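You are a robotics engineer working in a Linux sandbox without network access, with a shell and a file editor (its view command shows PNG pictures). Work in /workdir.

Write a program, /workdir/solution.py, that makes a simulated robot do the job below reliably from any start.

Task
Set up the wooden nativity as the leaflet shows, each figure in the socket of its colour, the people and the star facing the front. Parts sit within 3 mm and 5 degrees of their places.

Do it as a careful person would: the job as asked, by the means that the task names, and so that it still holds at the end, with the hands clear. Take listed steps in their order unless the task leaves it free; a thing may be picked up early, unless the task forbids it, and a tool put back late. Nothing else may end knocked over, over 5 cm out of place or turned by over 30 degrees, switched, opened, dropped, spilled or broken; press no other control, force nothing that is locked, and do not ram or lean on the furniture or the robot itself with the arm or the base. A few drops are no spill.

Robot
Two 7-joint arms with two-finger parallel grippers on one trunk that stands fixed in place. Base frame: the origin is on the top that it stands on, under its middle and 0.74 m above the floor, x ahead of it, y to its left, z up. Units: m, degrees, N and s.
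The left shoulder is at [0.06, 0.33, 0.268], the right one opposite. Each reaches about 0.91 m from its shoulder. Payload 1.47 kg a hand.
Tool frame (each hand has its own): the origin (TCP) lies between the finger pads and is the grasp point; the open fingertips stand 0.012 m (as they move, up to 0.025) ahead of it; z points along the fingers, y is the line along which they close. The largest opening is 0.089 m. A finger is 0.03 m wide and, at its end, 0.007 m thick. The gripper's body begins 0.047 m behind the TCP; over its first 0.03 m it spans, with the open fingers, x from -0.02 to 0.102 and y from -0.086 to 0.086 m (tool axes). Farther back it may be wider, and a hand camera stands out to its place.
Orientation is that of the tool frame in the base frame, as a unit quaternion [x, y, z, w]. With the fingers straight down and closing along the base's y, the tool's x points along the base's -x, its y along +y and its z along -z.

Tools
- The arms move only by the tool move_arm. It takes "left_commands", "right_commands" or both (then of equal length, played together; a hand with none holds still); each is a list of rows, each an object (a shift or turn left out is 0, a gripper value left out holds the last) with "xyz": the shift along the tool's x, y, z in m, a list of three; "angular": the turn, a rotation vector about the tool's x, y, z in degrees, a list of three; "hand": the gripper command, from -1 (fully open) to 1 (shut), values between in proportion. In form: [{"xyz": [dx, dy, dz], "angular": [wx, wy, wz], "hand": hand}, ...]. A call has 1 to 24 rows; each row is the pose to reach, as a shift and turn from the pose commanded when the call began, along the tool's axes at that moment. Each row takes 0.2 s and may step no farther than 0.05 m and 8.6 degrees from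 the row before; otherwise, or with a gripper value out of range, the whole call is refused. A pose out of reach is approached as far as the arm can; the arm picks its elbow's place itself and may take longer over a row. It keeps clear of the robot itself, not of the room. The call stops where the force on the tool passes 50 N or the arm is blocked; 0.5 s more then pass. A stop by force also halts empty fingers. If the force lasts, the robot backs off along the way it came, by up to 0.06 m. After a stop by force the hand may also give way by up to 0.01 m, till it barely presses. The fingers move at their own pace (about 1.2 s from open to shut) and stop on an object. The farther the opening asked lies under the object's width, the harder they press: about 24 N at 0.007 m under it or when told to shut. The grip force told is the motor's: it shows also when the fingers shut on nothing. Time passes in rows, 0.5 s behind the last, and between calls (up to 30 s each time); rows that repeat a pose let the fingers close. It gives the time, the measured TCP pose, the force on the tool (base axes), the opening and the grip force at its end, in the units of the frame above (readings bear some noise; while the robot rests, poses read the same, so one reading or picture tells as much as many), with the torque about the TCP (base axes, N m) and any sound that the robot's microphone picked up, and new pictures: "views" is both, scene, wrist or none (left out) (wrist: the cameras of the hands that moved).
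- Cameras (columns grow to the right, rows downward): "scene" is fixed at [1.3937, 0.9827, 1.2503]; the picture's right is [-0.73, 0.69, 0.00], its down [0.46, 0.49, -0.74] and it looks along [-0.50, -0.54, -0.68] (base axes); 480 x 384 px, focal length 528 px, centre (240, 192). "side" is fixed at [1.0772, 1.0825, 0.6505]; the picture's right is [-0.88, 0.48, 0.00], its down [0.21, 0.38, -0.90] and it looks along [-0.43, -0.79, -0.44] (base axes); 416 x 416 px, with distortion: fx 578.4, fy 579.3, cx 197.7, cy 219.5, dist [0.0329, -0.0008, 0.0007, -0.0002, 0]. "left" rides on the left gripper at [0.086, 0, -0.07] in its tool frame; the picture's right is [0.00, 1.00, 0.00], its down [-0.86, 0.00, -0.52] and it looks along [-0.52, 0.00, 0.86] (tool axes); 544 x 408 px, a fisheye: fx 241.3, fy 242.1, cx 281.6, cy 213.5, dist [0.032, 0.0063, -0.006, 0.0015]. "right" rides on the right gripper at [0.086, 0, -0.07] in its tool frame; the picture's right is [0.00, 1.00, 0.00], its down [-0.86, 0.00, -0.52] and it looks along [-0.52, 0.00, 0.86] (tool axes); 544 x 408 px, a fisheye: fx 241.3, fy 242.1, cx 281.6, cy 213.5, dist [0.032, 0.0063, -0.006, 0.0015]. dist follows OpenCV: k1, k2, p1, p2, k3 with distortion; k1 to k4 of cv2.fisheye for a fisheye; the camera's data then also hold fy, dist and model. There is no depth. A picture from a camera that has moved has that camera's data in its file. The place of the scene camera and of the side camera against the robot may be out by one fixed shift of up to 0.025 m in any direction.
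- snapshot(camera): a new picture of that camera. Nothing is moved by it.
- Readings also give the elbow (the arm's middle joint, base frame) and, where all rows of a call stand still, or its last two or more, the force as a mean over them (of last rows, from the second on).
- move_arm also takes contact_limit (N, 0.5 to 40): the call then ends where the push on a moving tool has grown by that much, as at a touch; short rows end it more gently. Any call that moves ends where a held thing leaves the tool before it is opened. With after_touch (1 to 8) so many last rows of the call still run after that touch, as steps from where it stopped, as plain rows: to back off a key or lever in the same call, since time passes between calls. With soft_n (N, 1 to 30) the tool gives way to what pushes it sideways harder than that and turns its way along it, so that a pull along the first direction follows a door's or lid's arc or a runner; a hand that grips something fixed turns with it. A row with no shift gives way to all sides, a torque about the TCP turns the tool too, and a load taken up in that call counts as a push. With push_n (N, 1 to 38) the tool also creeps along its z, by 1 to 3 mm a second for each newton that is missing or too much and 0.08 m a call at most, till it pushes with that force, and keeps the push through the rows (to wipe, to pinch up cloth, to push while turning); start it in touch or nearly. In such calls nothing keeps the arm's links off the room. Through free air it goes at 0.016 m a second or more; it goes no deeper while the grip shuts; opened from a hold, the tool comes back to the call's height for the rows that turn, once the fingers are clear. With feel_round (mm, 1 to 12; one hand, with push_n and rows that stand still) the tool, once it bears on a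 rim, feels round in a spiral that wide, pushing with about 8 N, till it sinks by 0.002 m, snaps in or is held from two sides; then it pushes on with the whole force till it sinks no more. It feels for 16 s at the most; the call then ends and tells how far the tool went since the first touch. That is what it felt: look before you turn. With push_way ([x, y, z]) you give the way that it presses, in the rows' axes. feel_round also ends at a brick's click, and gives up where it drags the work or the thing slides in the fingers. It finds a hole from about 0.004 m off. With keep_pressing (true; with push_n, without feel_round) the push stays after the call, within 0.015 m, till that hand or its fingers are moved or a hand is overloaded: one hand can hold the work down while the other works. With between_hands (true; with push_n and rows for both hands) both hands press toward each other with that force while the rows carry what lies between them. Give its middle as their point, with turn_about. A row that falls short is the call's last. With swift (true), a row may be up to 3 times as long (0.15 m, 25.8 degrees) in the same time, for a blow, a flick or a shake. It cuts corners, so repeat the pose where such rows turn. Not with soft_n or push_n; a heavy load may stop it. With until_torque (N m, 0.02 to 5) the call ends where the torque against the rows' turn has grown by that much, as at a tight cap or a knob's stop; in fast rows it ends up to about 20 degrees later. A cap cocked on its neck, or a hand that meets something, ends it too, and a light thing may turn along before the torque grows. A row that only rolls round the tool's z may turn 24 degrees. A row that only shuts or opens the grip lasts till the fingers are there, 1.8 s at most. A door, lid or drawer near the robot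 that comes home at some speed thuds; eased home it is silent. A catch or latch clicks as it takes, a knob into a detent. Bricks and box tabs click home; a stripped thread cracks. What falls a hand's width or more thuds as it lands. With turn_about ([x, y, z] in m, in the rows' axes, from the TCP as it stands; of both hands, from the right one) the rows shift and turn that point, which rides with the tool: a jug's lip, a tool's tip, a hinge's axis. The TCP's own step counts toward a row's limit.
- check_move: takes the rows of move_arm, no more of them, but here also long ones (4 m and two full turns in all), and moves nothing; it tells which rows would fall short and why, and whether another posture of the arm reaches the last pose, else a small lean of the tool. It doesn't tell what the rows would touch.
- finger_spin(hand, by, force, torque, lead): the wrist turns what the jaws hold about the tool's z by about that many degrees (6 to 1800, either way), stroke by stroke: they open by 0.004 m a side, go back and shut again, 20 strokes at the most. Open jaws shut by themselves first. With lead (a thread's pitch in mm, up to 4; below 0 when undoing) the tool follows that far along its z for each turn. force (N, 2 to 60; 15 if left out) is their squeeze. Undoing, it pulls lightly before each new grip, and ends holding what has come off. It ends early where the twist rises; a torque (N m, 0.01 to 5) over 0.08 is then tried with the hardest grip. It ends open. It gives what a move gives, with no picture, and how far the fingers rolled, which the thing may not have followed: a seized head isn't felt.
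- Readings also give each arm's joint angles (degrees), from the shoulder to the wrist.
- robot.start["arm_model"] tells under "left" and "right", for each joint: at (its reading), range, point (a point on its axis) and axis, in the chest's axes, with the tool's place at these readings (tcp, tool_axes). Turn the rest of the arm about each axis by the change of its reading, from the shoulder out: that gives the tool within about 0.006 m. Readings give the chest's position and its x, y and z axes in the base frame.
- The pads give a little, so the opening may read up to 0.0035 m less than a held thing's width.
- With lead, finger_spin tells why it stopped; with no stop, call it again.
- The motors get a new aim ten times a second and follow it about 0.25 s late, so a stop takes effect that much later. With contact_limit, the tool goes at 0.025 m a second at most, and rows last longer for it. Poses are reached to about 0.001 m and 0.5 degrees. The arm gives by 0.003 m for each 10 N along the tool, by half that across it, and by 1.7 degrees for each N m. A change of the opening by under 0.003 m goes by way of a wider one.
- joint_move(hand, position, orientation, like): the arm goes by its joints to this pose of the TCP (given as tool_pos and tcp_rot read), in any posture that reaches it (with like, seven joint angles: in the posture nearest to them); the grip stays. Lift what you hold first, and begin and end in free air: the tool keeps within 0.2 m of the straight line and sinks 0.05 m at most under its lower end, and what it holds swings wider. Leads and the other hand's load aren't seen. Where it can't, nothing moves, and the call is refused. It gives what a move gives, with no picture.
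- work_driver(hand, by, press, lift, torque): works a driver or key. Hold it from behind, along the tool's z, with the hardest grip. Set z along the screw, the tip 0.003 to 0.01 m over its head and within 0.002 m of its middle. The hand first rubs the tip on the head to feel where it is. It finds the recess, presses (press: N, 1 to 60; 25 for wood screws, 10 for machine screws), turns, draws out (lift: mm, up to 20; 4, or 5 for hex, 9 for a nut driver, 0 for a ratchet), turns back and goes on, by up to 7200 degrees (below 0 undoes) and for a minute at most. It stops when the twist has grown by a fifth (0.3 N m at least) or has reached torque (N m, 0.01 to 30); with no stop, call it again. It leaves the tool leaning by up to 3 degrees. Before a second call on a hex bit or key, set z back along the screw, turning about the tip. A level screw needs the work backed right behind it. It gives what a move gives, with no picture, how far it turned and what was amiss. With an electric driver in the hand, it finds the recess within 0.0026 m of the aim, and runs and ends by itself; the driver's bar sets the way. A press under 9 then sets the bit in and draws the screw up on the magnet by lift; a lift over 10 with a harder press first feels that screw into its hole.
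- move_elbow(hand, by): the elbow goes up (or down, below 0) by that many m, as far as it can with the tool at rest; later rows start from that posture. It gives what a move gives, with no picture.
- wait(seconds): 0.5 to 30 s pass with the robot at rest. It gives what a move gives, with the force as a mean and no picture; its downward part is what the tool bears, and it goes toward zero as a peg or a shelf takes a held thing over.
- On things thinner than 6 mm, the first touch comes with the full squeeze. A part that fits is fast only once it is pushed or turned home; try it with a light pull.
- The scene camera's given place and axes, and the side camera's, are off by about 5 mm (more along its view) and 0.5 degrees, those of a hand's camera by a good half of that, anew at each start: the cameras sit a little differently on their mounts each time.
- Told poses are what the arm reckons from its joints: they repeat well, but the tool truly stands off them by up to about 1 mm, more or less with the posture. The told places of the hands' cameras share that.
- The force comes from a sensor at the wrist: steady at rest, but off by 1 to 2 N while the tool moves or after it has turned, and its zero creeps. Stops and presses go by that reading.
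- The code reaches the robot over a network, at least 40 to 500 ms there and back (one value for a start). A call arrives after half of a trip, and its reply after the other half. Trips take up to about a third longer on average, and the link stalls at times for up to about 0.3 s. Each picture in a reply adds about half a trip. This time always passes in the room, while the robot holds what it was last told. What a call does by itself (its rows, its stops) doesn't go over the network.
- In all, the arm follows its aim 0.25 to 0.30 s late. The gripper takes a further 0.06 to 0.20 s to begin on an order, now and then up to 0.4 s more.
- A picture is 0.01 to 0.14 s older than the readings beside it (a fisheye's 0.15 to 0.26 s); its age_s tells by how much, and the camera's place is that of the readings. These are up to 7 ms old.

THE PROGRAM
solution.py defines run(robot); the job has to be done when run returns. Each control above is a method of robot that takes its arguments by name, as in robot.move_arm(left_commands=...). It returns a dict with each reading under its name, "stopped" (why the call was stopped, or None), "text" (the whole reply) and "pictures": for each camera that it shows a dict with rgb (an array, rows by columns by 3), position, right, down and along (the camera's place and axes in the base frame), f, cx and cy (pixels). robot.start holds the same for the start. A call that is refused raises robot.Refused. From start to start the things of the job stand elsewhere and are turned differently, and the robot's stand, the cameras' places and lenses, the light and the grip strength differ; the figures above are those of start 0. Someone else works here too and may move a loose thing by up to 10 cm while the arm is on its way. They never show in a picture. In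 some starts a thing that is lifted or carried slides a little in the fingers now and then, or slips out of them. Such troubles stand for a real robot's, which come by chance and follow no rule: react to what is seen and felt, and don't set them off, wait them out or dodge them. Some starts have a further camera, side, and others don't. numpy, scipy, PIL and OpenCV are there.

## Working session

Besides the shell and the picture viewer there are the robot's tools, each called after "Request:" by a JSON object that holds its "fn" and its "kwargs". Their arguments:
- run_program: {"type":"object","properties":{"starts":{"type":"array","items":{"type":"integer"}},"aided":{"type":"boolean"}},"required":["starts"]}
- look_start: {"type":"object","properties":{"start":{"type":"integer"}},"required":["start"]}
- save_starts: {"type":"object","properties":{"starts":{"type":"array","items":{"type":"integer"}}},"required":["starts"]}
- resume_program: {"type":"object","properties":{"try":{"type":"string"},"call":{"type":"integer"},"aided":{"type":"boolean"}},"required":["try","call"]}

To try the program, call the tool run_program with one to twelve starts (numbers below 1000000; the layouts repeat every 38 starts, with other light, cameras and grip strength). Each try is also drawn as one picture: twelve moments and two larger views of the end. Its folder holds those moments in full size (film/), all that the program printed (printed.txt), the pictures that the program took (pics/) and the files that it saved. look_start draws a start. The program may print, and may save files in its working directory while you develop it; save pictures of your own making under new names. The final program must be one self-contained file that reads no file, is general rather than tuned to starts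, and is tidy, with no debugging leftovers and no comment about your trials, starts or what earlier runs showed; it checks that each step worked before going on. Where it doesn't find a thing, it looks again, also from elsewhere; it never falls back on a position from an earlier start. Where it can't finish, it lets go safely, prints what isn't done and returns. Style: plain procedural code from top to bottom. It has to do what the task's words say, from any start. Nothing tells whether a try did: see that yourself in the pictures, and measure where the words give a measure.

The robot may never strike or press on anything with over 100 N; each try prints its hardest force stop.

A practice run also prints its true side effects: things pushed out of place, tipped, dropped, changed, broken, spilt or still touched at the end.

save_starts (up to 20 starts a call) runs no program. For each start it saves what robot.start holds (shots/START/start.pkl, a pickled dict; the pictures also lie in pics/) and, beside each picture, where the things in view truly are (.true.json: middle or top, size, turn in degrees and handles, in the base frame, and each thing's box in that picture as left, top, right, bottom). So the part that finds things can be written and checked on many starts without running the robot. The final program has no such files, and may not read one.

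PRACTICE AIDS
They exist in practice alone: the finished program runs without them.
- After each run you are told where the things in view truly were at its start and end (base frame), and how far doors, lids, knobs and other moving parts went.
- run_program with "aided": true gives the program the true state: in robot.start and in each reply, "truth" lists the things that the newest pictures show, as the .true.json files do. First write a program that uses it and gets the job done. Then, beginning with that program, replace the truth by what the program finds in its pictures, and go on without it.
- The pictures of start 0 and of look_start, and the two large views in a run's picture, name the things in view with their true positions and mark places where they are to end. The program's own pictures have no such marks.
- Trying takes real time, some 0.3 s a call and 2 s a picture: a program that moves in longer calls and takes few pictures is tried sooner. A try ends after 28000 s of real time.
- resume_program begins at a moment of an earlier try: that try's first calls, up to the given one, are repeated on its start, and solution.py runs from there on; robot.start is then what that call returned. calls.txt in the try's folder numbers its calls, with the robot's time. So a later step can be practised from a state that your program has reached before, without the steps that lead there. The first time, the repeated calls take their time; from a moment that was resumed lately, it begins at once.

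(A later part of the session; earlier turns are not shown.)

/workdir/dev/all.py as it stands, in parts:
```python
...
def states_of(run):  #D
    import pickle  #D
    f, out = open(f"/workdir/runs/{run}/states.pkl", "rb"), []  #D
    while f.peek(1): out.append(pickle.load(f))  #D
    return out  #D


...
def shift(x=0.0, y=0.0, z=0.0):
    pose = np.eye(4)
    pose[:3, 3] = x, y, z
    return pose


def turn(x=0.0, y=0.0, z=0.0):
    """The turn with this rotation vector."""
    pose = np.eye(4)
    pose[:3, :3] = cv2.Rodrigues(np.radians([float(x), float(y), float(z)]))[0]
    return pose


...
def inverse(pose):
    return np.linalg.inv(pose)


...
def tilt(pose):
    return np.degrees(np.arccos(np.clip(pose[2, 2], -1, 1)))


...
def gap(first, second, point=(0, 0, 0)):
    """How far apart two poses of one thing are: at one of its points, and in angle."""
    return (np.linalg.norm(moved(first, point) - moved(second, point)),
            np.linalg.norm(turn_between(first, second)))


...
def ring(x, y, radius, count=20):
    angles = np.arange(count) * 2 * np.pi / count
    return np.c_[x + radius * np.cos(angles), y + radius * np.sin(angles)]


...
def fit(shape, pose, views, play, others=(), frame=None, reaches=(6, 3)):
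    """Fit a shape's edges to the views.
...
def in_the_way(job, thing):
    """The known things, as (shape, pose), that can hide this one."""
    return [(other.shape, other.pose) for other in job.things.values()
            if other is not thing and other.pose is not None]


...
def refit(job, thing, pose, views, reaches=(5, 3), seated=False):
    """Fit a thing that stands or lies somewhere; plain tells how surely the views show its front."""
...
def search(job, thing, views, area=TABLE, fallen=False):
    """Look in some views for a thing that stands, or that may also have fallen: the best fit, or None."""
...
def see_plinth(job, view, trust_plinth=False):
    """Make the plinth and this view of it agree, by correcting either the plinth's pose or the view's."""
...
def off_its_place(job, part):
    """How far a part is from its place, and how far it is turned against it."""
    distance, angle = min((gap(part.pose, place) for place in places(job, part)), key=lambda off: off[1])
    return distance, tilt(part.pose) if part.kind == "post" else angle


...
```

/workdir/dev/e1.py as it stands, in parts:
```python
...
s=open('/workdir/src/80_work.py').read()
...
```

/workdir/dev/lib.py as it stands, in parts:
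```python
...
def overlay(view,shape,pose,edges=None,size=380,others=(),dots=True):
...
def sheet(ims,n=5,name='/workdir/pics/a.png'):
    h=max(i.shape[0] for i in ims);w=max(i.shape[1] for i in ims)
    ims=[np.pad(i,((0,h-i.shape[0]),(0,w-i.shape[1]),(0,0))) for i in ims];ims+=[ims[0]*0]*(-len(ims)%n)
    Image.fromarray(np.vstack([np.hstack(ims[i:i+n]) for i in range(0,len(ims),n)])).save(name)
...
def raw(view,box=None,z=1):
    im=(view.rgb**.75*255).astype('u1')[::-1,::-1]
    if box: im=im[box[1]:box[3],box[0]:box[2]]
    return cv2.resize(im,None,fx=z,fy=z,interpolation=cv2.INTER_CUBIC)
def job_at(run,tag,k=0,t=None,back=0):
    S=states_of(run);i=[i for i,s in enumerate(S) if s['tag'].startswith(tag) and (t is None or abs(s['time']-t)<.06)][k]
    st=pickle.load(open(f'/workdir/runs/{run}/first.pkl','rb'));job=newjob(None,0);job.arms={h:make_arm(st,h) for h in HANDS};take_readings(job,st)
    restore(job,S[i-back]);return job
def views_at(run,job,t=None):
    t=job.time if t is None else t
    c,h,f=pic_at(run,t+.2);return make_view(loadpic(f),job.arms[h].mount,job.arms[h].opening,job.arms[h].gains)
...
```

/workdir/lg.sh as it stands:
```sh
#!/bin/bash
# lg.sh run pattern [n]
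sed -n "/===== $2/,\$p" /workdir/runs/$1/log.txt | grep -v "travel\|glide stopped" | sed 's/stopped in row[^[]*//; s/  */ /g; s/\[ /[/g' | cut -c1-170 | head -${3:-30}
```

```bash
cd /workdir && ./lg.sh 015_start54 "donkey 0" 44 | grep -v travel | cut -c1-170; echo; ./lg.sh 015_start44 "baby 0" 34 | grep -v travel| cut -c1-170;  echo; ./lg.sh 015_start44 "donkey 0" 30 | grep -v travel| cut -c1-170
```

```text
 262.8 ===== donkey 0
 262.8 off donkey 313.63 83.83
 262.8 plan left final [-2.87 0. 46.46] [0.26 -0. -0.97] [0.97 0. 0.26] 2 4.61 [0. 0.]
 270.6 see donkey [0.03 -1.55 0. ] [0. -0. -0.12] sup 0.68 140 plain inf
 278.1 shut 14.0 0.82 -0.24 [0.2 -0.3 0.1]
 281.3 lifted 14.0 [0.4 0. 0.2]
 284.7 plinth [-0.54 -0.3 0.09 0.07 -0. -0.16] 0.87 236
 284.7 held [1.12 0.02 0.09 -0. 0.14 -0. ] 0.5 91 | slid [0.77 0.04 -1.11] [-0. 2.88 -0. ] 0.58 1
 288.6 plinth [-0.25 -0.04 0.27 0.02 0.04 0.09] 0.88 228
 288.6 held [0.74 -0.04 0.06 0. 0.08 -0. ] 0.41 83 | slid [-0.2 -0.04 -1.34] [0. 13. -0.] 0.52 1
 293.2 insert 0 [0.65 -0.41 8.93] [-0.02 0.01 -0.29] [0.1 1.2 0.4]
 296.2 pushed [0.99 -0.35 8.54] [-0.16 0.46 -0.29] [0.5 1.4 7.5]
 301.7 wiggled [0.93 0.06 8.53] [-0.15 0.23 -0.18] [2.1 0. 2.7]
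 304.3 pushed [0.98 0.03 8.16] [-0.19 1.04 -0.3 ] [0.8 1.3 7.9]
 305.8 plinth [0.05 0.13 0.22 0.03 0.03 0.1 ] 0.87 255
 305.8 held [-0.31 0.03 -0.06 -0. 0.02 0. ] 0.36 77 | slid [-1.5 0.04 -2.16] [-0. 24.81 0. ] 0.48 1
 310.9 insert 1 [0.4 0.22 7.9 ] [0.06 -0.06 -0.04] [-0.2 0.4 1.1]
 313.9 pushed [0.82 -0.21 7.77] [0.08 -0.4 -0.04] [-0.3 0.1 7.9]
 319.4 wiggled [0.48 0.21 7.89] [0.18 -0.17 -0.05] [0.7 0. 3.3]
 322.1 pushed [0.67 0.09 7.79] [0.18 -0.17 -0.05] [-1.1 1.1 8.5]
 323.6 plinth [0.59 0.31 0.42 0.01 0.02 -0.07] 0.88 280
 323.6 held [-0.3 0.01 -0.06 -0. 0.02 0. ] 0.26 75 | slid [-0.04 0.06 -2.46] [-0. 12.41 0. ] 0.36 1
 333.0 plinth [0.36 1.41 0.1 -0.07 0.01 -0.19] 0.87 292
 333.0 held [1. 0.02 0.03 -0. 0.08 -0. ] 0.33 199 | slid [0.81 0.03 -0.88] [-0. 3.97 0. ] 0.4 2
 340.1 insert 2 [-0.16 -0.34 12.11] [0.16 0.25 0.1 ] [-0.2 0.1 1.3]
 342.7 pushed [0.93 -1.23 11.52] [-0.04 -0.21 0.06] [-0.8 0.4 7.4]
 348.2 wiggled [0.48 -0.78 11.52] [-0.04 -0.21 0.06] [0.1 -0.1 4.8]
 350.9 pushed [0.87 -0.92 11.43] [-0.03 -0.34 0.07] [-1.1 0.7 7.4]
 355.0 insert 3 [2.84 -0.46 11.71] [0.06 0.13 0.08] [0.1 -0.4 1.1]
 357.6 pushed [3.67 -1.03 11.44] [-0.03 -0.46 0.07] [-0.9 1.7 7.5]
 363.2 wiggled [2.96 -1.06 11.53] [-0.04 -0.21 0.06] [-0.1 -0.3 4.6]
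 365.8 pushed [3.17 -1.06 11.44] [-0.12 -0.46 -0.06] [-0.3 -0.4 7.6]
 369.7 insert 4 [1.69 0.99 11.61] [0.08 0.02 -0.03] [0.1 0. 0. ]
 372.7 pushed [2.66 0.13 11.26] [-0.11 -1.03 0.05] [-2.2 0.7 7.9]
 378.1 wiggled [2.51 0.53 11.45] [0.12 -0.79 -0.03] [0. 0. 3.3]
 380.8 pushed [2.77 0.21 11.26] [-0.11 -1.03 0.05] [-1.8 0.8 8.2]
 384.9 insert 5 [-1.18 1.31 11.31] [-0.17 0.01 0.05] [-0.5 1. 0. ]
 387.6 pushed [-1.77 1.58 -0.18] [-0.05 -0.21 0.18] [-0.5 -0.7 3.9]
 393.1 ===== donkey 1
 398.4 plinth [-0.33 2.22 0.05 0.07 0.09 0.01] 0.85 464
 398.4 see donkey [0.12 0.32 1.39] [0.63 0.51 0.63] sup 0.72 237 plain inf
 398.4 off donkey 1.43 1.03
 398.4 ===== wall 0
 398.4 off wall 384.15 83.55

 108.1 ===== baby 0
 108.1 off baby 373.68 149.8
 108.1 plan left final [-0. -0. 32.34] [0. 0. -1.] [-1. 0. 0.] 92 10.29 [0. 2.69]
 116.8 see baby [-0.39 0.97 -0. ] [0. -0. -6.08] sup 0.63 115 plain inf
 124.2 shut 30.1 0.01 0.34 [0.1 -0.1 0.2]
 127.2 lifted 30.1 [0.1 0. -0.2]
 131.4 plinth [0.62 1.79 -0.26 0.04 0.16 0.25] 0.84 536
 131.4 held [-1.7 -0. -0.17 -0. -0.11 0. ] 0.39 104 | slid [-0.85 -0.01 -1.41] [-0. -0.43 0. ] 0.44 1
 135.8 TROUBLE baby it met something
 138.8 plinth [-0.14 -0.02 0.03 -0.06 0.12 0.04] 0.86 535
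 138.8 held [-2.13 -0.12 -0.24 -0. -0.13 0. ] 0.62 106 | slid [-0.68 -0.11 -2.13] [-0. -0.99 0. ] 0.7 1
 143.3 plinth [0.18 0.1 -0.08 -0.06 0.16 0.01] 0.85 418
 143.3 held [-2.1 -0.02 -0.21 -0. -0.15 0. ] 0.46 104 | slid [-0.8 -0.25 -1.87] [-0. -1.06 0. ] 0.55 1
 146.2 insert 0 [-0.34 -0.24 2.77] [-0.08 -0.16 0.16] [0. 0. 0.7]
 150.2 ===== baby 1
 153.0 plinth [-0.12 -0.66 -0.27 -0.05 0. -0.02] 0.85 476
 153.0 see baby [0.35 0.88 0. ] [-0. 0. -1.22] sup 0.66 150 plain inf
 153.0 off baby 55.66 1.25
 153.0 plan right final [0. 0. 32.34] [0. -0. -1.] [1. 0. 0.] 260 10.66 [2.33 2.69]
 160.6 plinth [-0.3 -1.82 -0.48 -0.07 -0.01 -0.25] 0.88 552
 160.6 see baby [0.62 -0.28 -0. ] [0. -0. 0.95] sup 0.69 110 plain inf
 167.6 shut 30.1 -0.19 0.19 [0.1 -0.1 0.2]
 170.6 lifted 30.1 [-0.2 0. 0. ]
 171.8 plinth [0.33 -0.05 -0.18 -0.02 -0.02 0.01] 0.86 562
 171.8 held [0.03 -0.06 -0.02 0. 0.05 -0. ] 0.66 111 | slid [1.02 -0.08 -1.21] [0. 0.43 -0. ] 0.72 1
 175.6 plinth [-0.12 0.08 -0.19 -0.08 -0.04 -0. ] 0.87 489
 175.6 held [0.23 -0.1 0.01 0. 0.05 -0. ] 0.66 113 | slid [0.16 -0.15 -0.21] [0. 2.45 -0. ] 0.7 1
 178.0 insert 0 [0.57 -1.23 15.55] [-0.11 0.45 0.08] [0.1 0. 0.8]
 180.6 pushed [1.42 -1.17 14.15] [-0.03 0.37 0.16] [-0.7 -0.8 6.6]
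 185.9 wiggled [0.14 -0.37 2.15] [-0.19 0.37 0.16] [0.1 0.1 0.1]
 189.0 pushed [0.89 -1.5 -0.44] [0.05 0.12 0.16] [-0.7 -0.3 7.8]
 193.7 ===== baby 2
 196.5 plinth [-0.78 -0.42 -0.13 -0.05 0.03 0.02] 0.87 604
 196.5 see baby [-0.06 0.86 -0.13] [-0.6 0.67 -0.03] sup 0.71 144 plain inf

 348.5 ===== donkey 0
 348.5 off donkey 201.18 0.14
 348.5 plan left final [1. -0. 46.97] [0. 0. -1.] [-1. 0. 0.] 2 1.45 [0. 0.]
 353.9 see donkey [-0.4 0.61 -0. ] [0. -0. 0.05] sup 0.58 130 plain inf
 361.1 shut 14.0 -0.73 1.17 [0.2 -0.1 0.2]
 364.1 lifted 14.0 [0.1 0. -0.1]
 368.2 plinth [-0.35 0.38 -0.02 -0.06 0.13 -0.06] 0.88 349
 368.2 held [-0.21 -0.12 -0.02 0.01 -0.07 -0.01] 0.64 79 | slid [-0.06 -0.12 -0.2 ] [0.01 -0.38 -0.01] 0.65 1
 372.0 plinth [0.35 -0.13 -0.01 -0.08 0.11 0.06] 0.86 321
 372.0 held [-0.1 -0.01 -0.05 0. -0. -0. ] 0.39 78 | slid [-2.17 -0.08 10.03] [0.01 7.98 -0. ] 0.49 1
 376.9 insert 0 [-0.14 0.16 4.66] [0.21 0.06 -0.14] [-0.4 0.2 0.6]
 379.5 pushed [0.24 0.06 -6.56] [-0.03 -0.03 -0.07] [-0.3 0.9 6.3]
 384.4 ===== donkey 1
 388.5 plinth [0.13 -0.23 -0.11 -0.13 -0.05 -0.07] 0.85 458
 388.5 see donkey [-0.46 -0.68 0.42] [2.16 -1.31 3.92] sup 0.41 180 plain inf
 394.8 search donkey [491.6 84.67 8. ] 92.71 0.0 sup 0.31 233.85 col 0.69 plain inf
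 408.2 search donkey [491.25 85.7 8. ] 93.43 0.0 sup 0.32 594.95 col 0.9 plain inf
 422.2 search donkey [491.5 83.9 8. ] 92.91 0.0 sup 0.36 837.9 col 0.86 plain inf
 439.4 search donkey [491.45 83.5 8. ] 92.78 0.0 sup 0.37 920.6 col 0.78 plain inf
 439.4 TROUBLE donkey it is not to be seen
 439.4 ===== donkey 2
 459.6 search donkey [491.57 83.53 8. ] 92.19 0.0 sup 0.46 310.7 col 0.76 plain inf
 463.0 plinth [0.48 0.61 0.08 -0.16 -0. 0.1 ] 0.82 486
 463.0 see donkey [0.58 3.37 2.69] [5.5 0.5 -0.88] sup 0.51 186 plain inf
 463.0 off donkey 3.11 5.82
 463.0 plan left final [1. -0. 46.97] [0. 0. -1.] [-1. 0. 0.] 2 1.54 [0. 0.]
 469.3 plinth [-0.64 -0.53 0.07 -0.07 0.03 -0.09] 0.87 316
 469.3 see donkey [1.02 4.61 0. ] [6.47 -1.82 -1.53] sup 0.69 110 plain inf
 476.6 shut 14.0 -0.5 0.65 [-1.8 0.6 0.6]
 479.6 lifted 14.0 [0.1 0.1 0. ]
```

```bash
cd /workdir && cat > dev/h.py <<'E'
exec(open('/workdir/dev/lib.py').read())
ims=[]
for r,tag,t in (('015_start54','see donkey',270.6),('015_start54','held',284.7),('015_start54','held',288.6),('015_start54','held',333.0),('015_start44','held',368.2),('015_start44','held',372.0),('015_start44','see donkey',388.5),('015_start44','see donkey',463.0)):
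    job=job_at(r,tag,t=t);v=views_at(r,job);p=job.things['donkey'];a=job.arms['left']
    T=a.tool@inverse(a.grip.taken) if tag=='held' else p.pose
    f=fit(p.shape,T,[v],(0,)*6,in_the_way(job,p))
    ims.append(overlay(v,p.shape,T,f.sights[0][1],size=380))
sheet(ims,4)
E
timeout 100 python3 dev/h.py
```

```text
(no output)
```

View /workdir/pics/a.png

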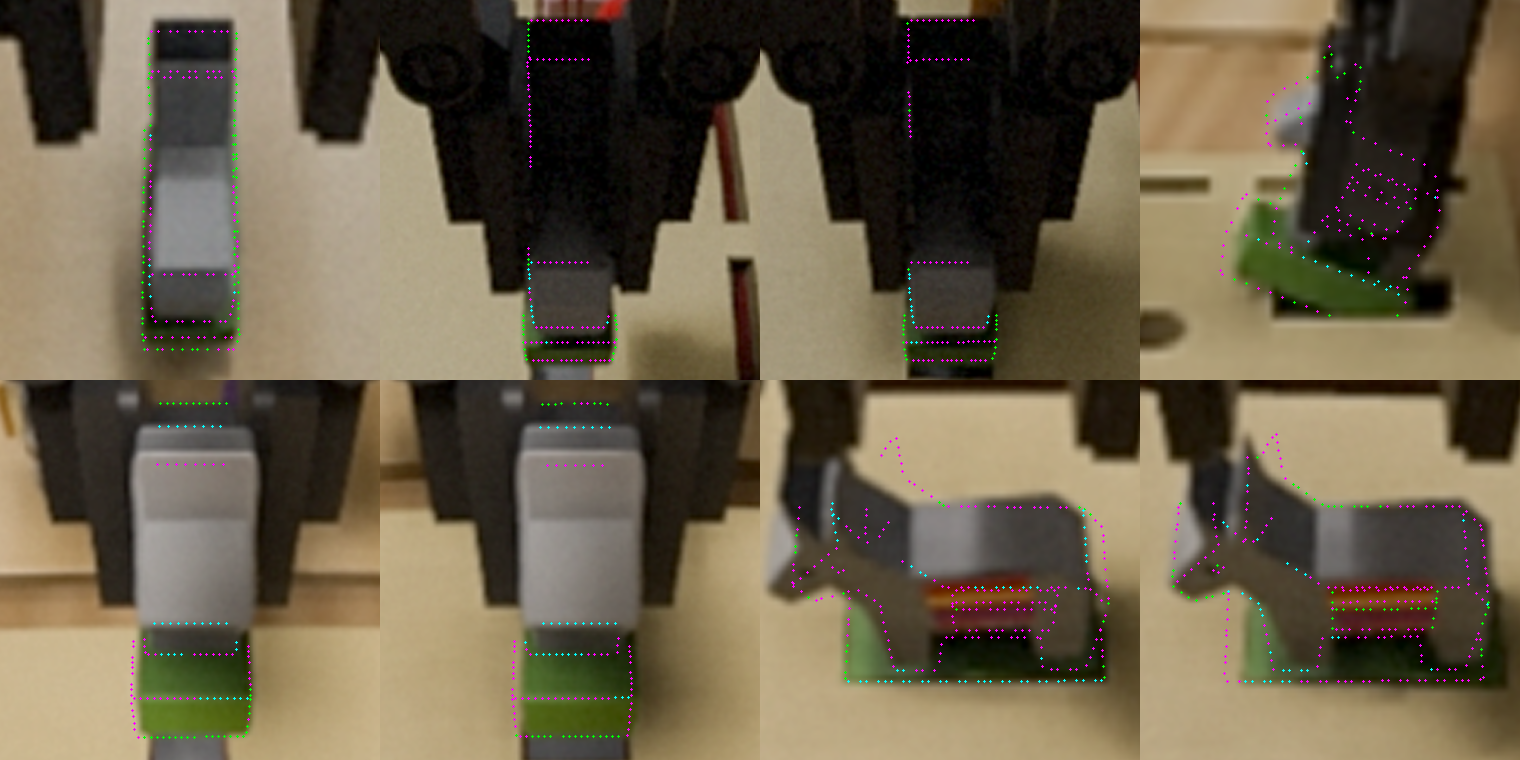

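```bash
cd /workdir && cat > dev/h.py <<'E'
exec(open('/workdir/dev/lib.py').read())
ims=[];r='015_start54'
for t in (288.6,305.8,323.6,333.0):
    job=job_at(r,'held',t=t);v=views_at(r,job);p=job.things['donkey'];a=job.arms['left'];v.rgb=np.clip(v.rgb,0,1)**.6
    T=a.tool@inverse(a.grip.taken);sh=Record(**vars(p.shape));sh.cloud=np.r_[sh.cloud,sh.cloud-(0,0,20)]
    ims.append(overlay(v,sh,T,size=400,dots=False))
    if t>330: see_plinth(job,v,True);ims.append(overlay(v,sh,T,size=400));ims.append(raw(v)[:400,72:472])
sheet(ims,3)
E
timeout 100 python3 dev/h.py
```

```text
(no output)
```

View /workdir/pics/a.png

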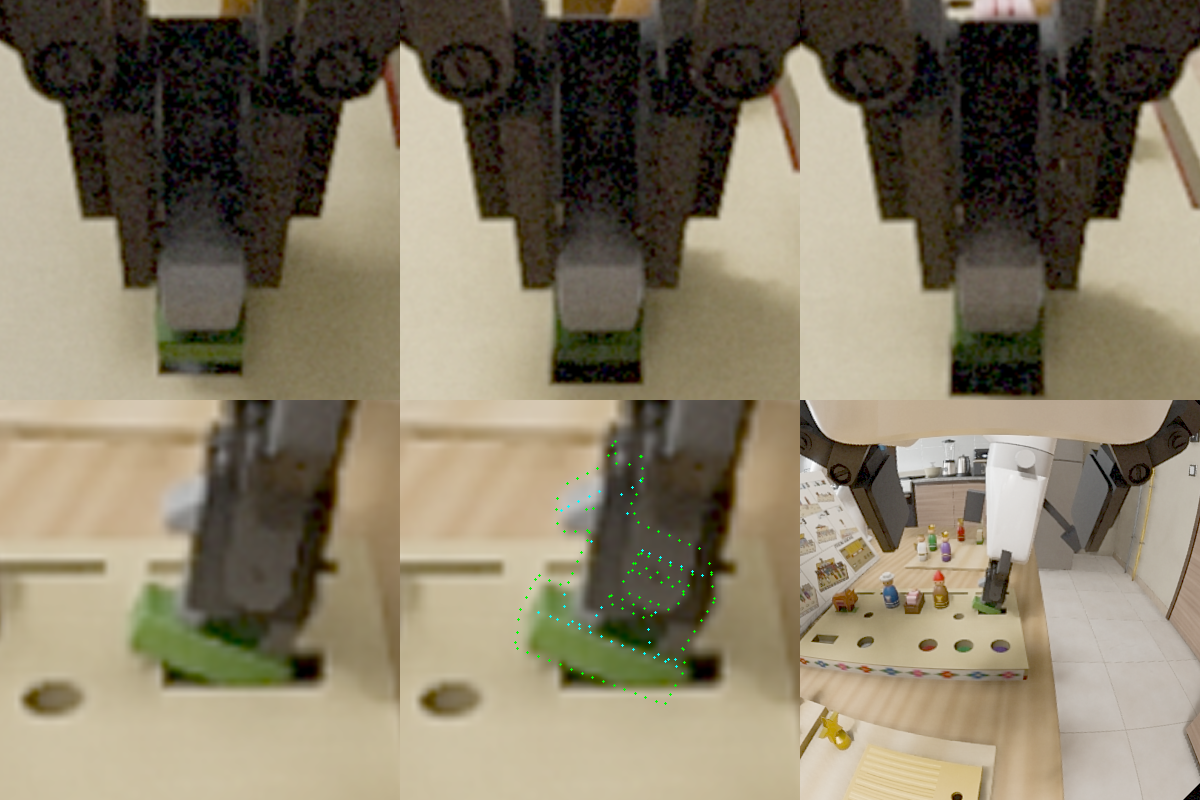

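```bash
cd /workdir && ./lg.sh 015_start44 "manger 0" 26 | grep -v travel| cut -c1-170; cat > dev/h.py <<'E'
exec(open('/workdir/dev/lib.py').read())
ims=[];r='015_start44'
ts=[(s['tag'],s['time']) for s in states_of(r) if s['tag'].startswith(('see manger','held')) and s['time']<132]
for tag,t in ts+[('see baby',196.5)]:
    job=job_at(r,tag,t=t);v=views_at(r,job);p=job.things['manger']
    sh=Record(**vars(p.shape));sh.cloud=sh.cloud*1.6
    ims.append(overlay(v,sh,p.pose,size=400))
sheet(ims,3)
E
timeout 100 python3 dev/h.py
```

```text
 57.4 ===== manger 0
 57.4 off manger 252.7 63.66
 57.4 plan left final [0. -0. 40.91] [-0. 0. -1.] [-0. -1. 0.] 2 2.36 [0. 0.]
 62.8 see manger [0.55 -0.1 -0. ] [-0. 0. 2.9] sup 0.48 191 plain inf
 70.2 shut 23.9 -0.06 0.61 [0. -0.3 0.2]
 73.3 lifted 23.9 [0.1 -0.1 0. ]
 76.3 plinth [-0.39 -0.13 -0.14 -0.05 -0.01 -0.04] 0.87 606
 76.3 held [0.41 0.01 0.02 -0. 0.16 0. ] 0.14 154 | slid [-0.08 -0. -5.58] [0. -16.63 0. ] 0.43 1
 83.5 plinth [-1.04 -2.19 -0.22 -0.07 -0.03 -0.28] 0.87 389
 83.5 held [0.13 0.01 0. -0. 0.16 0. ] 0.13 258 | slid [0.44 -0.02 -6.48] [-0. -16.24 0. ] 0.42 2
 88.3 plinth [-0.36 0.26 -0.13 -0.04 0.08 0. ] 0.87 496
 88.3 held [-1.19 -0. -0.1 0. -0.16 -0. ] 0.1 150 | slid [0.15 -0. -7.42] [0. -11.66 -0. ] 0.38 1
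 92.8 plinth [-0.39 -2.53 -0.3 -0.04 -0.01 -0.29] 0.83 356
 92.8 held [-1.44 0.01 -0.11 0. -0.11 -0. ] 0.15 245 | slid [0.24 0. -7.34] [0. -11.74 -0. ] 0.34 2
 98.9 insert 0 [-0.74 -0.62 0.39] [-0.08 0.03 -0.03] [-0.3 -2.6 1.5]
 102.9 ===== manger 1
 108.1 plinth [-0.33 -1.58 0.17 0.05 -0.04 -0.31] 0.86 635
 108.1 see manger [0.5 0.46 1.66] [-0.76 2.54 -1.78] sup 0.53 219 plain inf
 108.1 off manger 1.79 3.19
 108.1 ===== baby 0
 108.1 off baby 373.68 149.8
 108.1 plan left final [-0. -0. 32.34] [0. 0. -1.] [-1. 0. 0.] 92 10.29 [0. 2.69]
 116.8 see baby [-0.39 0.97 -0. ] [0. -0. -6.08] sup 0.63 115 plain inf
 124.2 shut 30.1 0.01 0.34 [0.1 -0.1 0.2]
 127.2 lifted 30.1 [0.1 0. -0.2]
 131.4 plinth [0.62 1.79 -0.26 0.04 0.16 0.25] 0.84 536
```

View /workdir/pics/a.png

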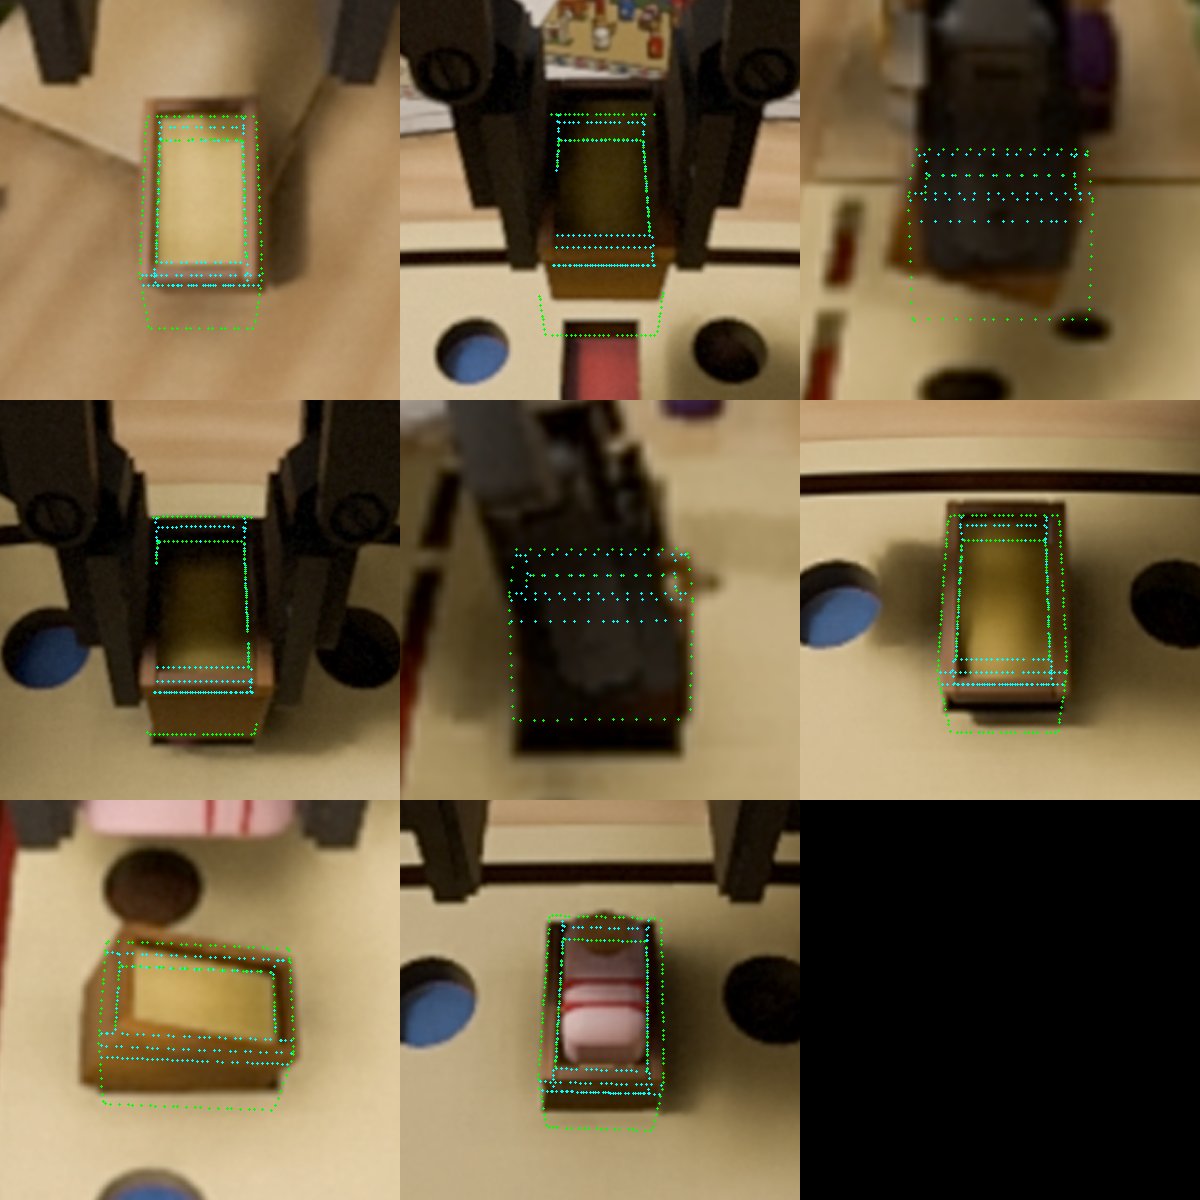

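```bash
cd /workdir && cat > dev/st.py <<'E'
import re,glob,sys,collections,numpy as np
D=collections.defaultdict(list)
for f in glob.glob(f'/workdir/runs/{sys.argv[1]}_*/log.txt'):
    L=[l for l in open(f) if 'travel' not in l];cur=None
    for i,l in enumerate(L):
        m=re.search(r'===== (?:left |right )?(.*) \d',l)
        if m: cur=m[1].split()[-1]
        m=re.search(r' see .* sup ([\d.]+)',l)
        if m:
            nxt=''.join(L[i+1:i+2]);o=re.search(r'off [a-z ]* ([\d.]+)',nxt)
            D[cur,'check' if o and float(o[1])<5 else 'pick' if 'shut' in nxt else 'other'].append(float(m[1]))
        m=re.search(r'held \[.*?\] ([\d.]+) .*\] ([\d.]+) 1$',l)
        if m: D[cur,'held'].append(float(m[1]));D[cur,'gain'].append(float(m[2])-float(m[1]))
for k in dict.fromkeys(k for k,_ in D):
    print(f'{k:7}',*[f"{w} {np.round(np.percentile(D[k,w],(0,15,50,85,100) if w=='gain' else (0,15,50))*100).astype(int)}".ljust(20) for w in('pick','check','held','gain') if D[k,w]])
E
python3 dev/st.py '01[35]'
```

```text
manger  pick [48 56 64]      check [53 57 69]     held [10 22 48]      gain [ 1  2  6 22 29]
baby    pick [54 60 63]      check [57 63 67]     held [39 46 61]      gain [0 1 2 7 9]    
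mother  pick [60 62 64]      check [76 77 79]     held [57 62 69]      gain [0 0 1 3 3]    
father  pick [52 59 64]      check [72 77 79]     held [35 43 70]      gain [-3  1  2  7  7]
ox      pick [58 60 67]      check [58 59 61]     held [22 29 50]      gain [ 1  4  6 14 18]
donkey  pick [58 66 69]      check [51 59 60]     held [26 36 50]      gain [-1  2  7 11 16]
wall    pick [70 71 76]      check [52 54 63]     held [35 52 64]      gain [ 1  4 12 18 31]
fence   pick [64 70 76]      check [52 64 67]     held [14 34 49]      gain [-2  0  2  8 15]
post    pick [54 69 74]      check [66 72 75]     held [40 56 60]      gain [-10   0   1   3   6]
roof    pick [66 72 77]      check [62 62 65]     held [15 18 51]      gain [ 2  5 22 50 55]
gable   pick [64 65 66]      check [60 64 66]     held [59 64 68]      gain [ 0  1  2  8 10]
star    pick [67 67 67]      check [72 73 75]     held [32 46 58]      gain [-1  1  5  6  7]
llama   pick [57 58 64]      check [57 64 68]     held [31 43 54]      gain [-2  1  4  7 16]
angel   pick [72 72 72]      check [64 69 72]     held [32 33 39]      gain [0 1 1 3 7]    
king    pick [56 59 64]      check [58 68 75]     held [26 31 52]      gain [-1  1  3  8 21]
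```

```bash
cd /workdir && cat > dev/h.py <<'E'
exec(open('/workdir/dev/lib.py').read())
for r in sys.argv[1:]:
    S=[s for s in states_of(r) if not s['tag'].startswith('travel')];out=[]
    for s,n in zip(S,S[1:]):
        if s['tag'].startswith('see ') and n['tag'].startswith('off'):
            job=job_at(r,s['tag'][:8],t=s['time']);v=views_at(r,job);p=[p for p in job.parts if s['tag'][4:].startswith(p.name)][0]
            if off_its_place(job,p)[0]>3: continue
            f=refit(job,p,p.pose,[v],seated=True);o=in_the_way(job,p);a=min(12,500/p.shape.radius)
            starts=[shift(z=up)@p.pose for up in(6,12)]+[shift(z=5)@p.pose@turn(*l) for l in ring(0,0,a,4)]
            al=[fit(p.shape,T,[v],(1,1,3,4,4,2),o) for T in starts]
            al=[x for x in al if gap(x.pose,p.pose)[0]>3 or tilt(x.pose)>4]
            out.append(f"{p.kind[:5]} {f.support*100:.0f}{(max([x.support for x in al]+[0])-f.support)*100:+.0f}")
    print(r,*out)
E
echo 015_start44 015_start43 015_start54 013_start2 013_start3 015_start46 | xargs -n3 -P2 timeout 500 python3 dev/h.py
```

```text
013_start2 mange 66-2 baby 67+1 mothe 77-35 fathe 80-37 ox 61-25 donke 60-25 wall 65-37 fence 68-18 fence 64-15 post 74-16 post 77-14 roof 62-7 gable 65-17 star 75+1 llama 65-21 angel 64-14 red k 76-35 green 77-34 purpl 76-33
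013_start3 mange 61-0 baby 68-23 mothe 80-40 fathe 79-40 ox 60-27 donke 63-21 wall 62-41 fence 69-18 fence 62-10 post 69-17 post 76-22 roof 62-11 gable 64-17 star 72-26 llama 57-24 angel 71-28 red k 69-26 green 78-27 purpl 75-33
015_start46 mange 76-17 baby 67-19 mothe 77-41 fathe 72-35 ox 58-30 donke 60-33 wall 52-24 fence 52-9 fence 64-12
015_start44 mange 53+6 baby 71-20 mothe 80-36 fathe 79-36 ox 60-21 donke 66-28 wall 64-30 fence 66-11 fence 68-15 post 75-19 post 70-17 roof 63-12 gable 66-16 star 73+1 llama 68-30 angel 72-42 red k 58-20 green 69-19 purpl 76-34 purpl 74-32
015_start43 mange 61-10 baby 71-11 mothe 82-39 fathe 81-37 ox 64-17 donke 60+4 wall 66-38 fence 66-9 fence 71-11 post 74-18 post 74-12 roof 68-12 gable 70-22 star 77+1 llama 76-36 angel 75-46 red k 65-23 green 72-26 purpl 77-28
015_start54 mange 80-10 baby 67-22 mothe 81-44 fathe 84-46 ox 61-23 donke 72-36 wall 68-44 fence 70-13 fence 68-17 post 75-20 post 78-18 roof 67-13 gable 70-20 star 75-31 llama 68-28 angel 76-42 red k 80-37 green 80-36 purpl 76-29
```

```bash
cd /workdir && ./lg.sh 015_start54 "roof 0" 110 | grep -v travel | cut -c1-150 | awk '/===== gable/{exit} {print}'; echo; ./lg.sh 015_start54 "green king 0" 90 | grep -v "travel\|plinth"| cut -c1-150 | awk '/===== purple/{exit} {print}'
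```

```text
 616.2 ===== roof 0
 621.3 see roof [-1.43 -0.36 0. ] [-0. -0. -0.21] sup 0.57 308 plain 33.93
 621.3 off roof 357.72 83.4
 621.3 plan right VIA [-110.03 22.23 3. ] [0.97 -0.26 0. ] [-0.26 -0.97 -0. ] 802 32.49 [0. 0. 0. 1.93]
 629.0 see roof [1.8 -0.61 -0. ] [0. -0. -0.02] sup 0.76 239 plain 22.67
 636.2 shut 16.8 -0.16 0.69 [-0.3 -0.3 2.4]
 639.0 scoop 5.9 [0.2 0.1 -0.6]
 641.7 lifted 5.9 [-0.1 -0.2 -0.8]
 649.0 plinth [-2. -0.66 0.08 0.01 0.01 -0.34] 0.74 32
 649.0 held [0.56 0.07 -0.3 -0.05 0.06 -0.01] 0.69 260 | slid [0.76 0.63 -0.63] [-0.19 -0.06 -0.08] 0.74 1
 653.6 plinth [-1.6 -2.03 -0.21 0.07 0.01 0.13] 0.8 56
 653.6 held [0.51 0.06 -0.32 -0.05 0.09 -0.01] 0.58 262 | slid [0.76 0.77 -1.08] [-0.25 -0.03 -0.09] 0.75 1
 656.6 insert 0 [2.1 -0.84 20.21] [-4.46 7.88 -0.4 ] [-0.3 -0.3 -0.9]
 663.1 ===== roof 1
 669.2 plinth [1.24 2.22 0.27 0.09 0.03 -0.01] 0.69 81
 669.2 see roof [-1.9 2.54 -0. ] [0.07 -0.05 179.18] sup 0.12 300 plain 7.25
 674.8 search roof [638.3 -169.04 20.27] 42.18 0.0 sup 0.63 492.6 col 2.62 plain 42.59
 678.9 plinth [0.24 0.02 0.5 0.2 0.04 -0.09] 0.79 97
 678.9 see roof [-1.37 2.13 -0. ] [0. -0. 0.26] sup 0.56 305 plain 30.3
 678.9 off roof 203.31 35.94
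 678.9 plan right final [-43.66 -61.63 3. ] [0.5 0.87 0. ] [0.87 -0.5 -0. ] 235 14.76 [0. 0.]
 684.0 plinth [0.77 -0.68 0.04 -0.03 0.03 -0.04] 0.81 123
 684.0 see roof [0.93 -2.21 -0. ] [-0. -0. -0.27] sup 0.77 297 plain 11.94
 690.5 shut 6.6 0.16 -0.09 [-0.7 -1. 2.5]
 691.7 scoop 0.0 [-0.1 -0.3 -0.7]
 693.3 TROUBLE roof the fingers did not get hold of it
 695.9 ===== roof 2
 698.9 plinth [-1.33 0.59 0.25 0.18 0.02 0.02] 0.75 91
 698.9 see roof [0.47 4.36 0. ] [-0.04 -0.3 178.75] sup 0.18 300 plain 1.5
 704.1 search roof [641.66 -156.7 20.25] 26.82 0.0 sup 0.65 502.9 col 2.71 plain 42.99
 708.5 plinth [0.43 -0.18 0.14 -0.11 0.03 0.04] 0.83 155
 708.5 see roof [-0.11 0.37 -0. ] [0. -0. 0.05] sup 0.76 308 plain 36.29
 708.5 off roof 202.79 20.47
 708.5 plan right final [-35.6 -61.66 3. ] [0.5 0.87 0. ] [0.87 -0.5 -0. ] 33 12.27 [0. 0.]
 713.5 plinth [0.61 -0.77 0.16 0.05 0. -0.03] 0.82 97
 713.5 see roof [-0.84 -0.51 -0. ] [-0. -0. -0.31] sup 0.77 287 plain 11.99
 720.3 shut 16.1 -0.35 0.43 [-0.6 -0.7 3.7]
 723.0 scoop 5.9 [0. -0.1 -0.7]
 725.6 lifted 5.9 [0.3 0.2 -0.3]
 732.7 plinth [-1.28 -1.03 -0.97 0.11 0.22 -0.23] 0.73 44
 732.7 held [-0.51 0. -0.02 -0. -0.07 0. ] 0.17 270 | slid [-7.68 4.2 7.13] [-0.45 2.35 0.61] 0.68 1
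 737.4 plinth [-1.3 -1.03 -1.08 0.12 0.25 -0.25] 0.72 50
 737.4 held [-0.2 -0.01 -0.03 0. 0.1 0. ] 0.15 269 | slid [-7.35 4.43 7.41] [-0.71 2.3 1.03] 0.7 1
 742.9 insert 0 [0.04 0.13 -0.18] [-0.06 0.09 0.36] [0. 0. -0.1]
 746.7 ===== roof 3
 752.9 plinth [0.21 0.02 -0.05 -0.16 0.01 0.53] 0.86 250
 752.9 see roof [1.08 0.82 -0.06] [0.11 -0.17 -1.05] sup 0.67 297 plain 6.77
 752.9 off roof 1.36 1.07

 967.1 ===== green king 0
 972.1 see green king [-0.45 -0.05 0. ] [0. -0. -2.51] sup 0.75 245 plain 39.72
 972.1 off green king 419.98 83.73
 972.1 plan left VIA [0. -0. 42.91] [-0. 0. -1.] [-0.87 -0.5 0. ] 1733 10.72 [0. 1.1 0. 0. ]
 993.0 see green king [0.59 0.67 0. ] [-0. -0. 146.82] sup 0.63 180 plain 0.25
1000.5 shut 23.1 0.09 0.91 [0.1 0.4 0.2]
1003.6 lifted 23.1 [0.1 0.4 -0.6]
1005.6 held [0.19 -0.12 0.02 -0. 0.07 0. ] 0.73 162 | slid [-0.29 -0.11 0.61] [-0. 0.7 0. ] 0.74 1
1010.6 held [0.52 -0.02 0.04 0. 0.05 0. ] 0.74 158 | slid [0.83 -0.03 -0.35] [0. 0.28 0. ] 0.73 1
1013.8 insert 0 [-0.36 0.13 0.16] [-0.04 -0.03 -0. ] [-0.5 0.4 0.4]
1017.4 ===== green king 1
1022.3 see green king [-2.72 -0.73 0. ] [-0. -0. 0.97] sup 0.53 88 plain 0.87
1028.5 see green king [3.52 -1.19 0. ] [0. 0. -22.18] sup 0.73 203 plain 0.14
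1036.0 see green king [0.2 1.07 0. ] [0. 0. 116.24] sup 0.78 205 plain 2.35
1042.8 see green king [-1.03 -0.97 0. ] [0. 0. 114.1] sup 0.7 208 plain 2.15
1049.4 see green king [1.07 1.78 0. ] [-0. -0. -149.77] sup 0.73 203 plain 0.78
1055.4 see green king [-1.63 -1.86 0. ] [-0. -0. -57.13] sup 0.7 223 plain 0.06
1055.4 TROUBLE green king it is not clear how it stands
1057.2 ===== green king 2
1060.1 see green king [-1. 1.11 0. ] [-0. -0. -2.87] sup 0.61 80 plain 0.65
1065.9 see green king [1.8 -0.61 0. ] [-0. 0. -106.1] sup 0.73 211 plain 0.43
1073.1 see green king [0.23 1.27 0. ] [0. 0. 152.54] sup 0.74 204 plain 0.04
1079.1 see green king [-1.14 -1.72 0. ] [-0. -0. -41.93] sup 0.72 185 plain 10.0
1079.1 off green king 351.26 87.31
1079.1 plan right final [4. -6.93 42.91] [-0. -0. -1.] [0.5 -0.87 0. ] 31 5.06 [0. 1.1]
1087.5 see green king [1.11 1.79 0. ] [0. -0. -0.92] sup 0.65 200 plain 14.23
1094.5 shut 23.4 0.53 -0.49 [0.2 0.1 0.1]
1097.5 lifted 23.4 [-0.1 0. 0. ]
1104.8 held [-0.86 -0.12 -0.12 -0.01 -0.02 0.01] 0.62 189 | slid [0.97 -0.13 -2.03] [-0.01 -1.28 0. ] 0.67 1
1108.6 held [-1.05 -0.13 -0.13 -0. -0.04 0.01] 0.67 193 | slid [0.43 -0.14 -1.72] [-0. -0.93 0.01] 0.73 1
1112.1 insert 0 [-0.17 0.08 10.53] [0.25 0.16 -0.02] [-0.8 -0.3 0.3]
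1114.7 pushed [-1.39 0.3 -0.45] [0.45 0.06 0.08] [-1.8 0.2 7.7]
1119.7 ===== green king 3
1123.8 see green king [-0.54 -0.09 0.67] [0.82 0.13 -2.89] sup 0.8 215 plain 46.69
1123.8 off green king 0.87 3.01
```

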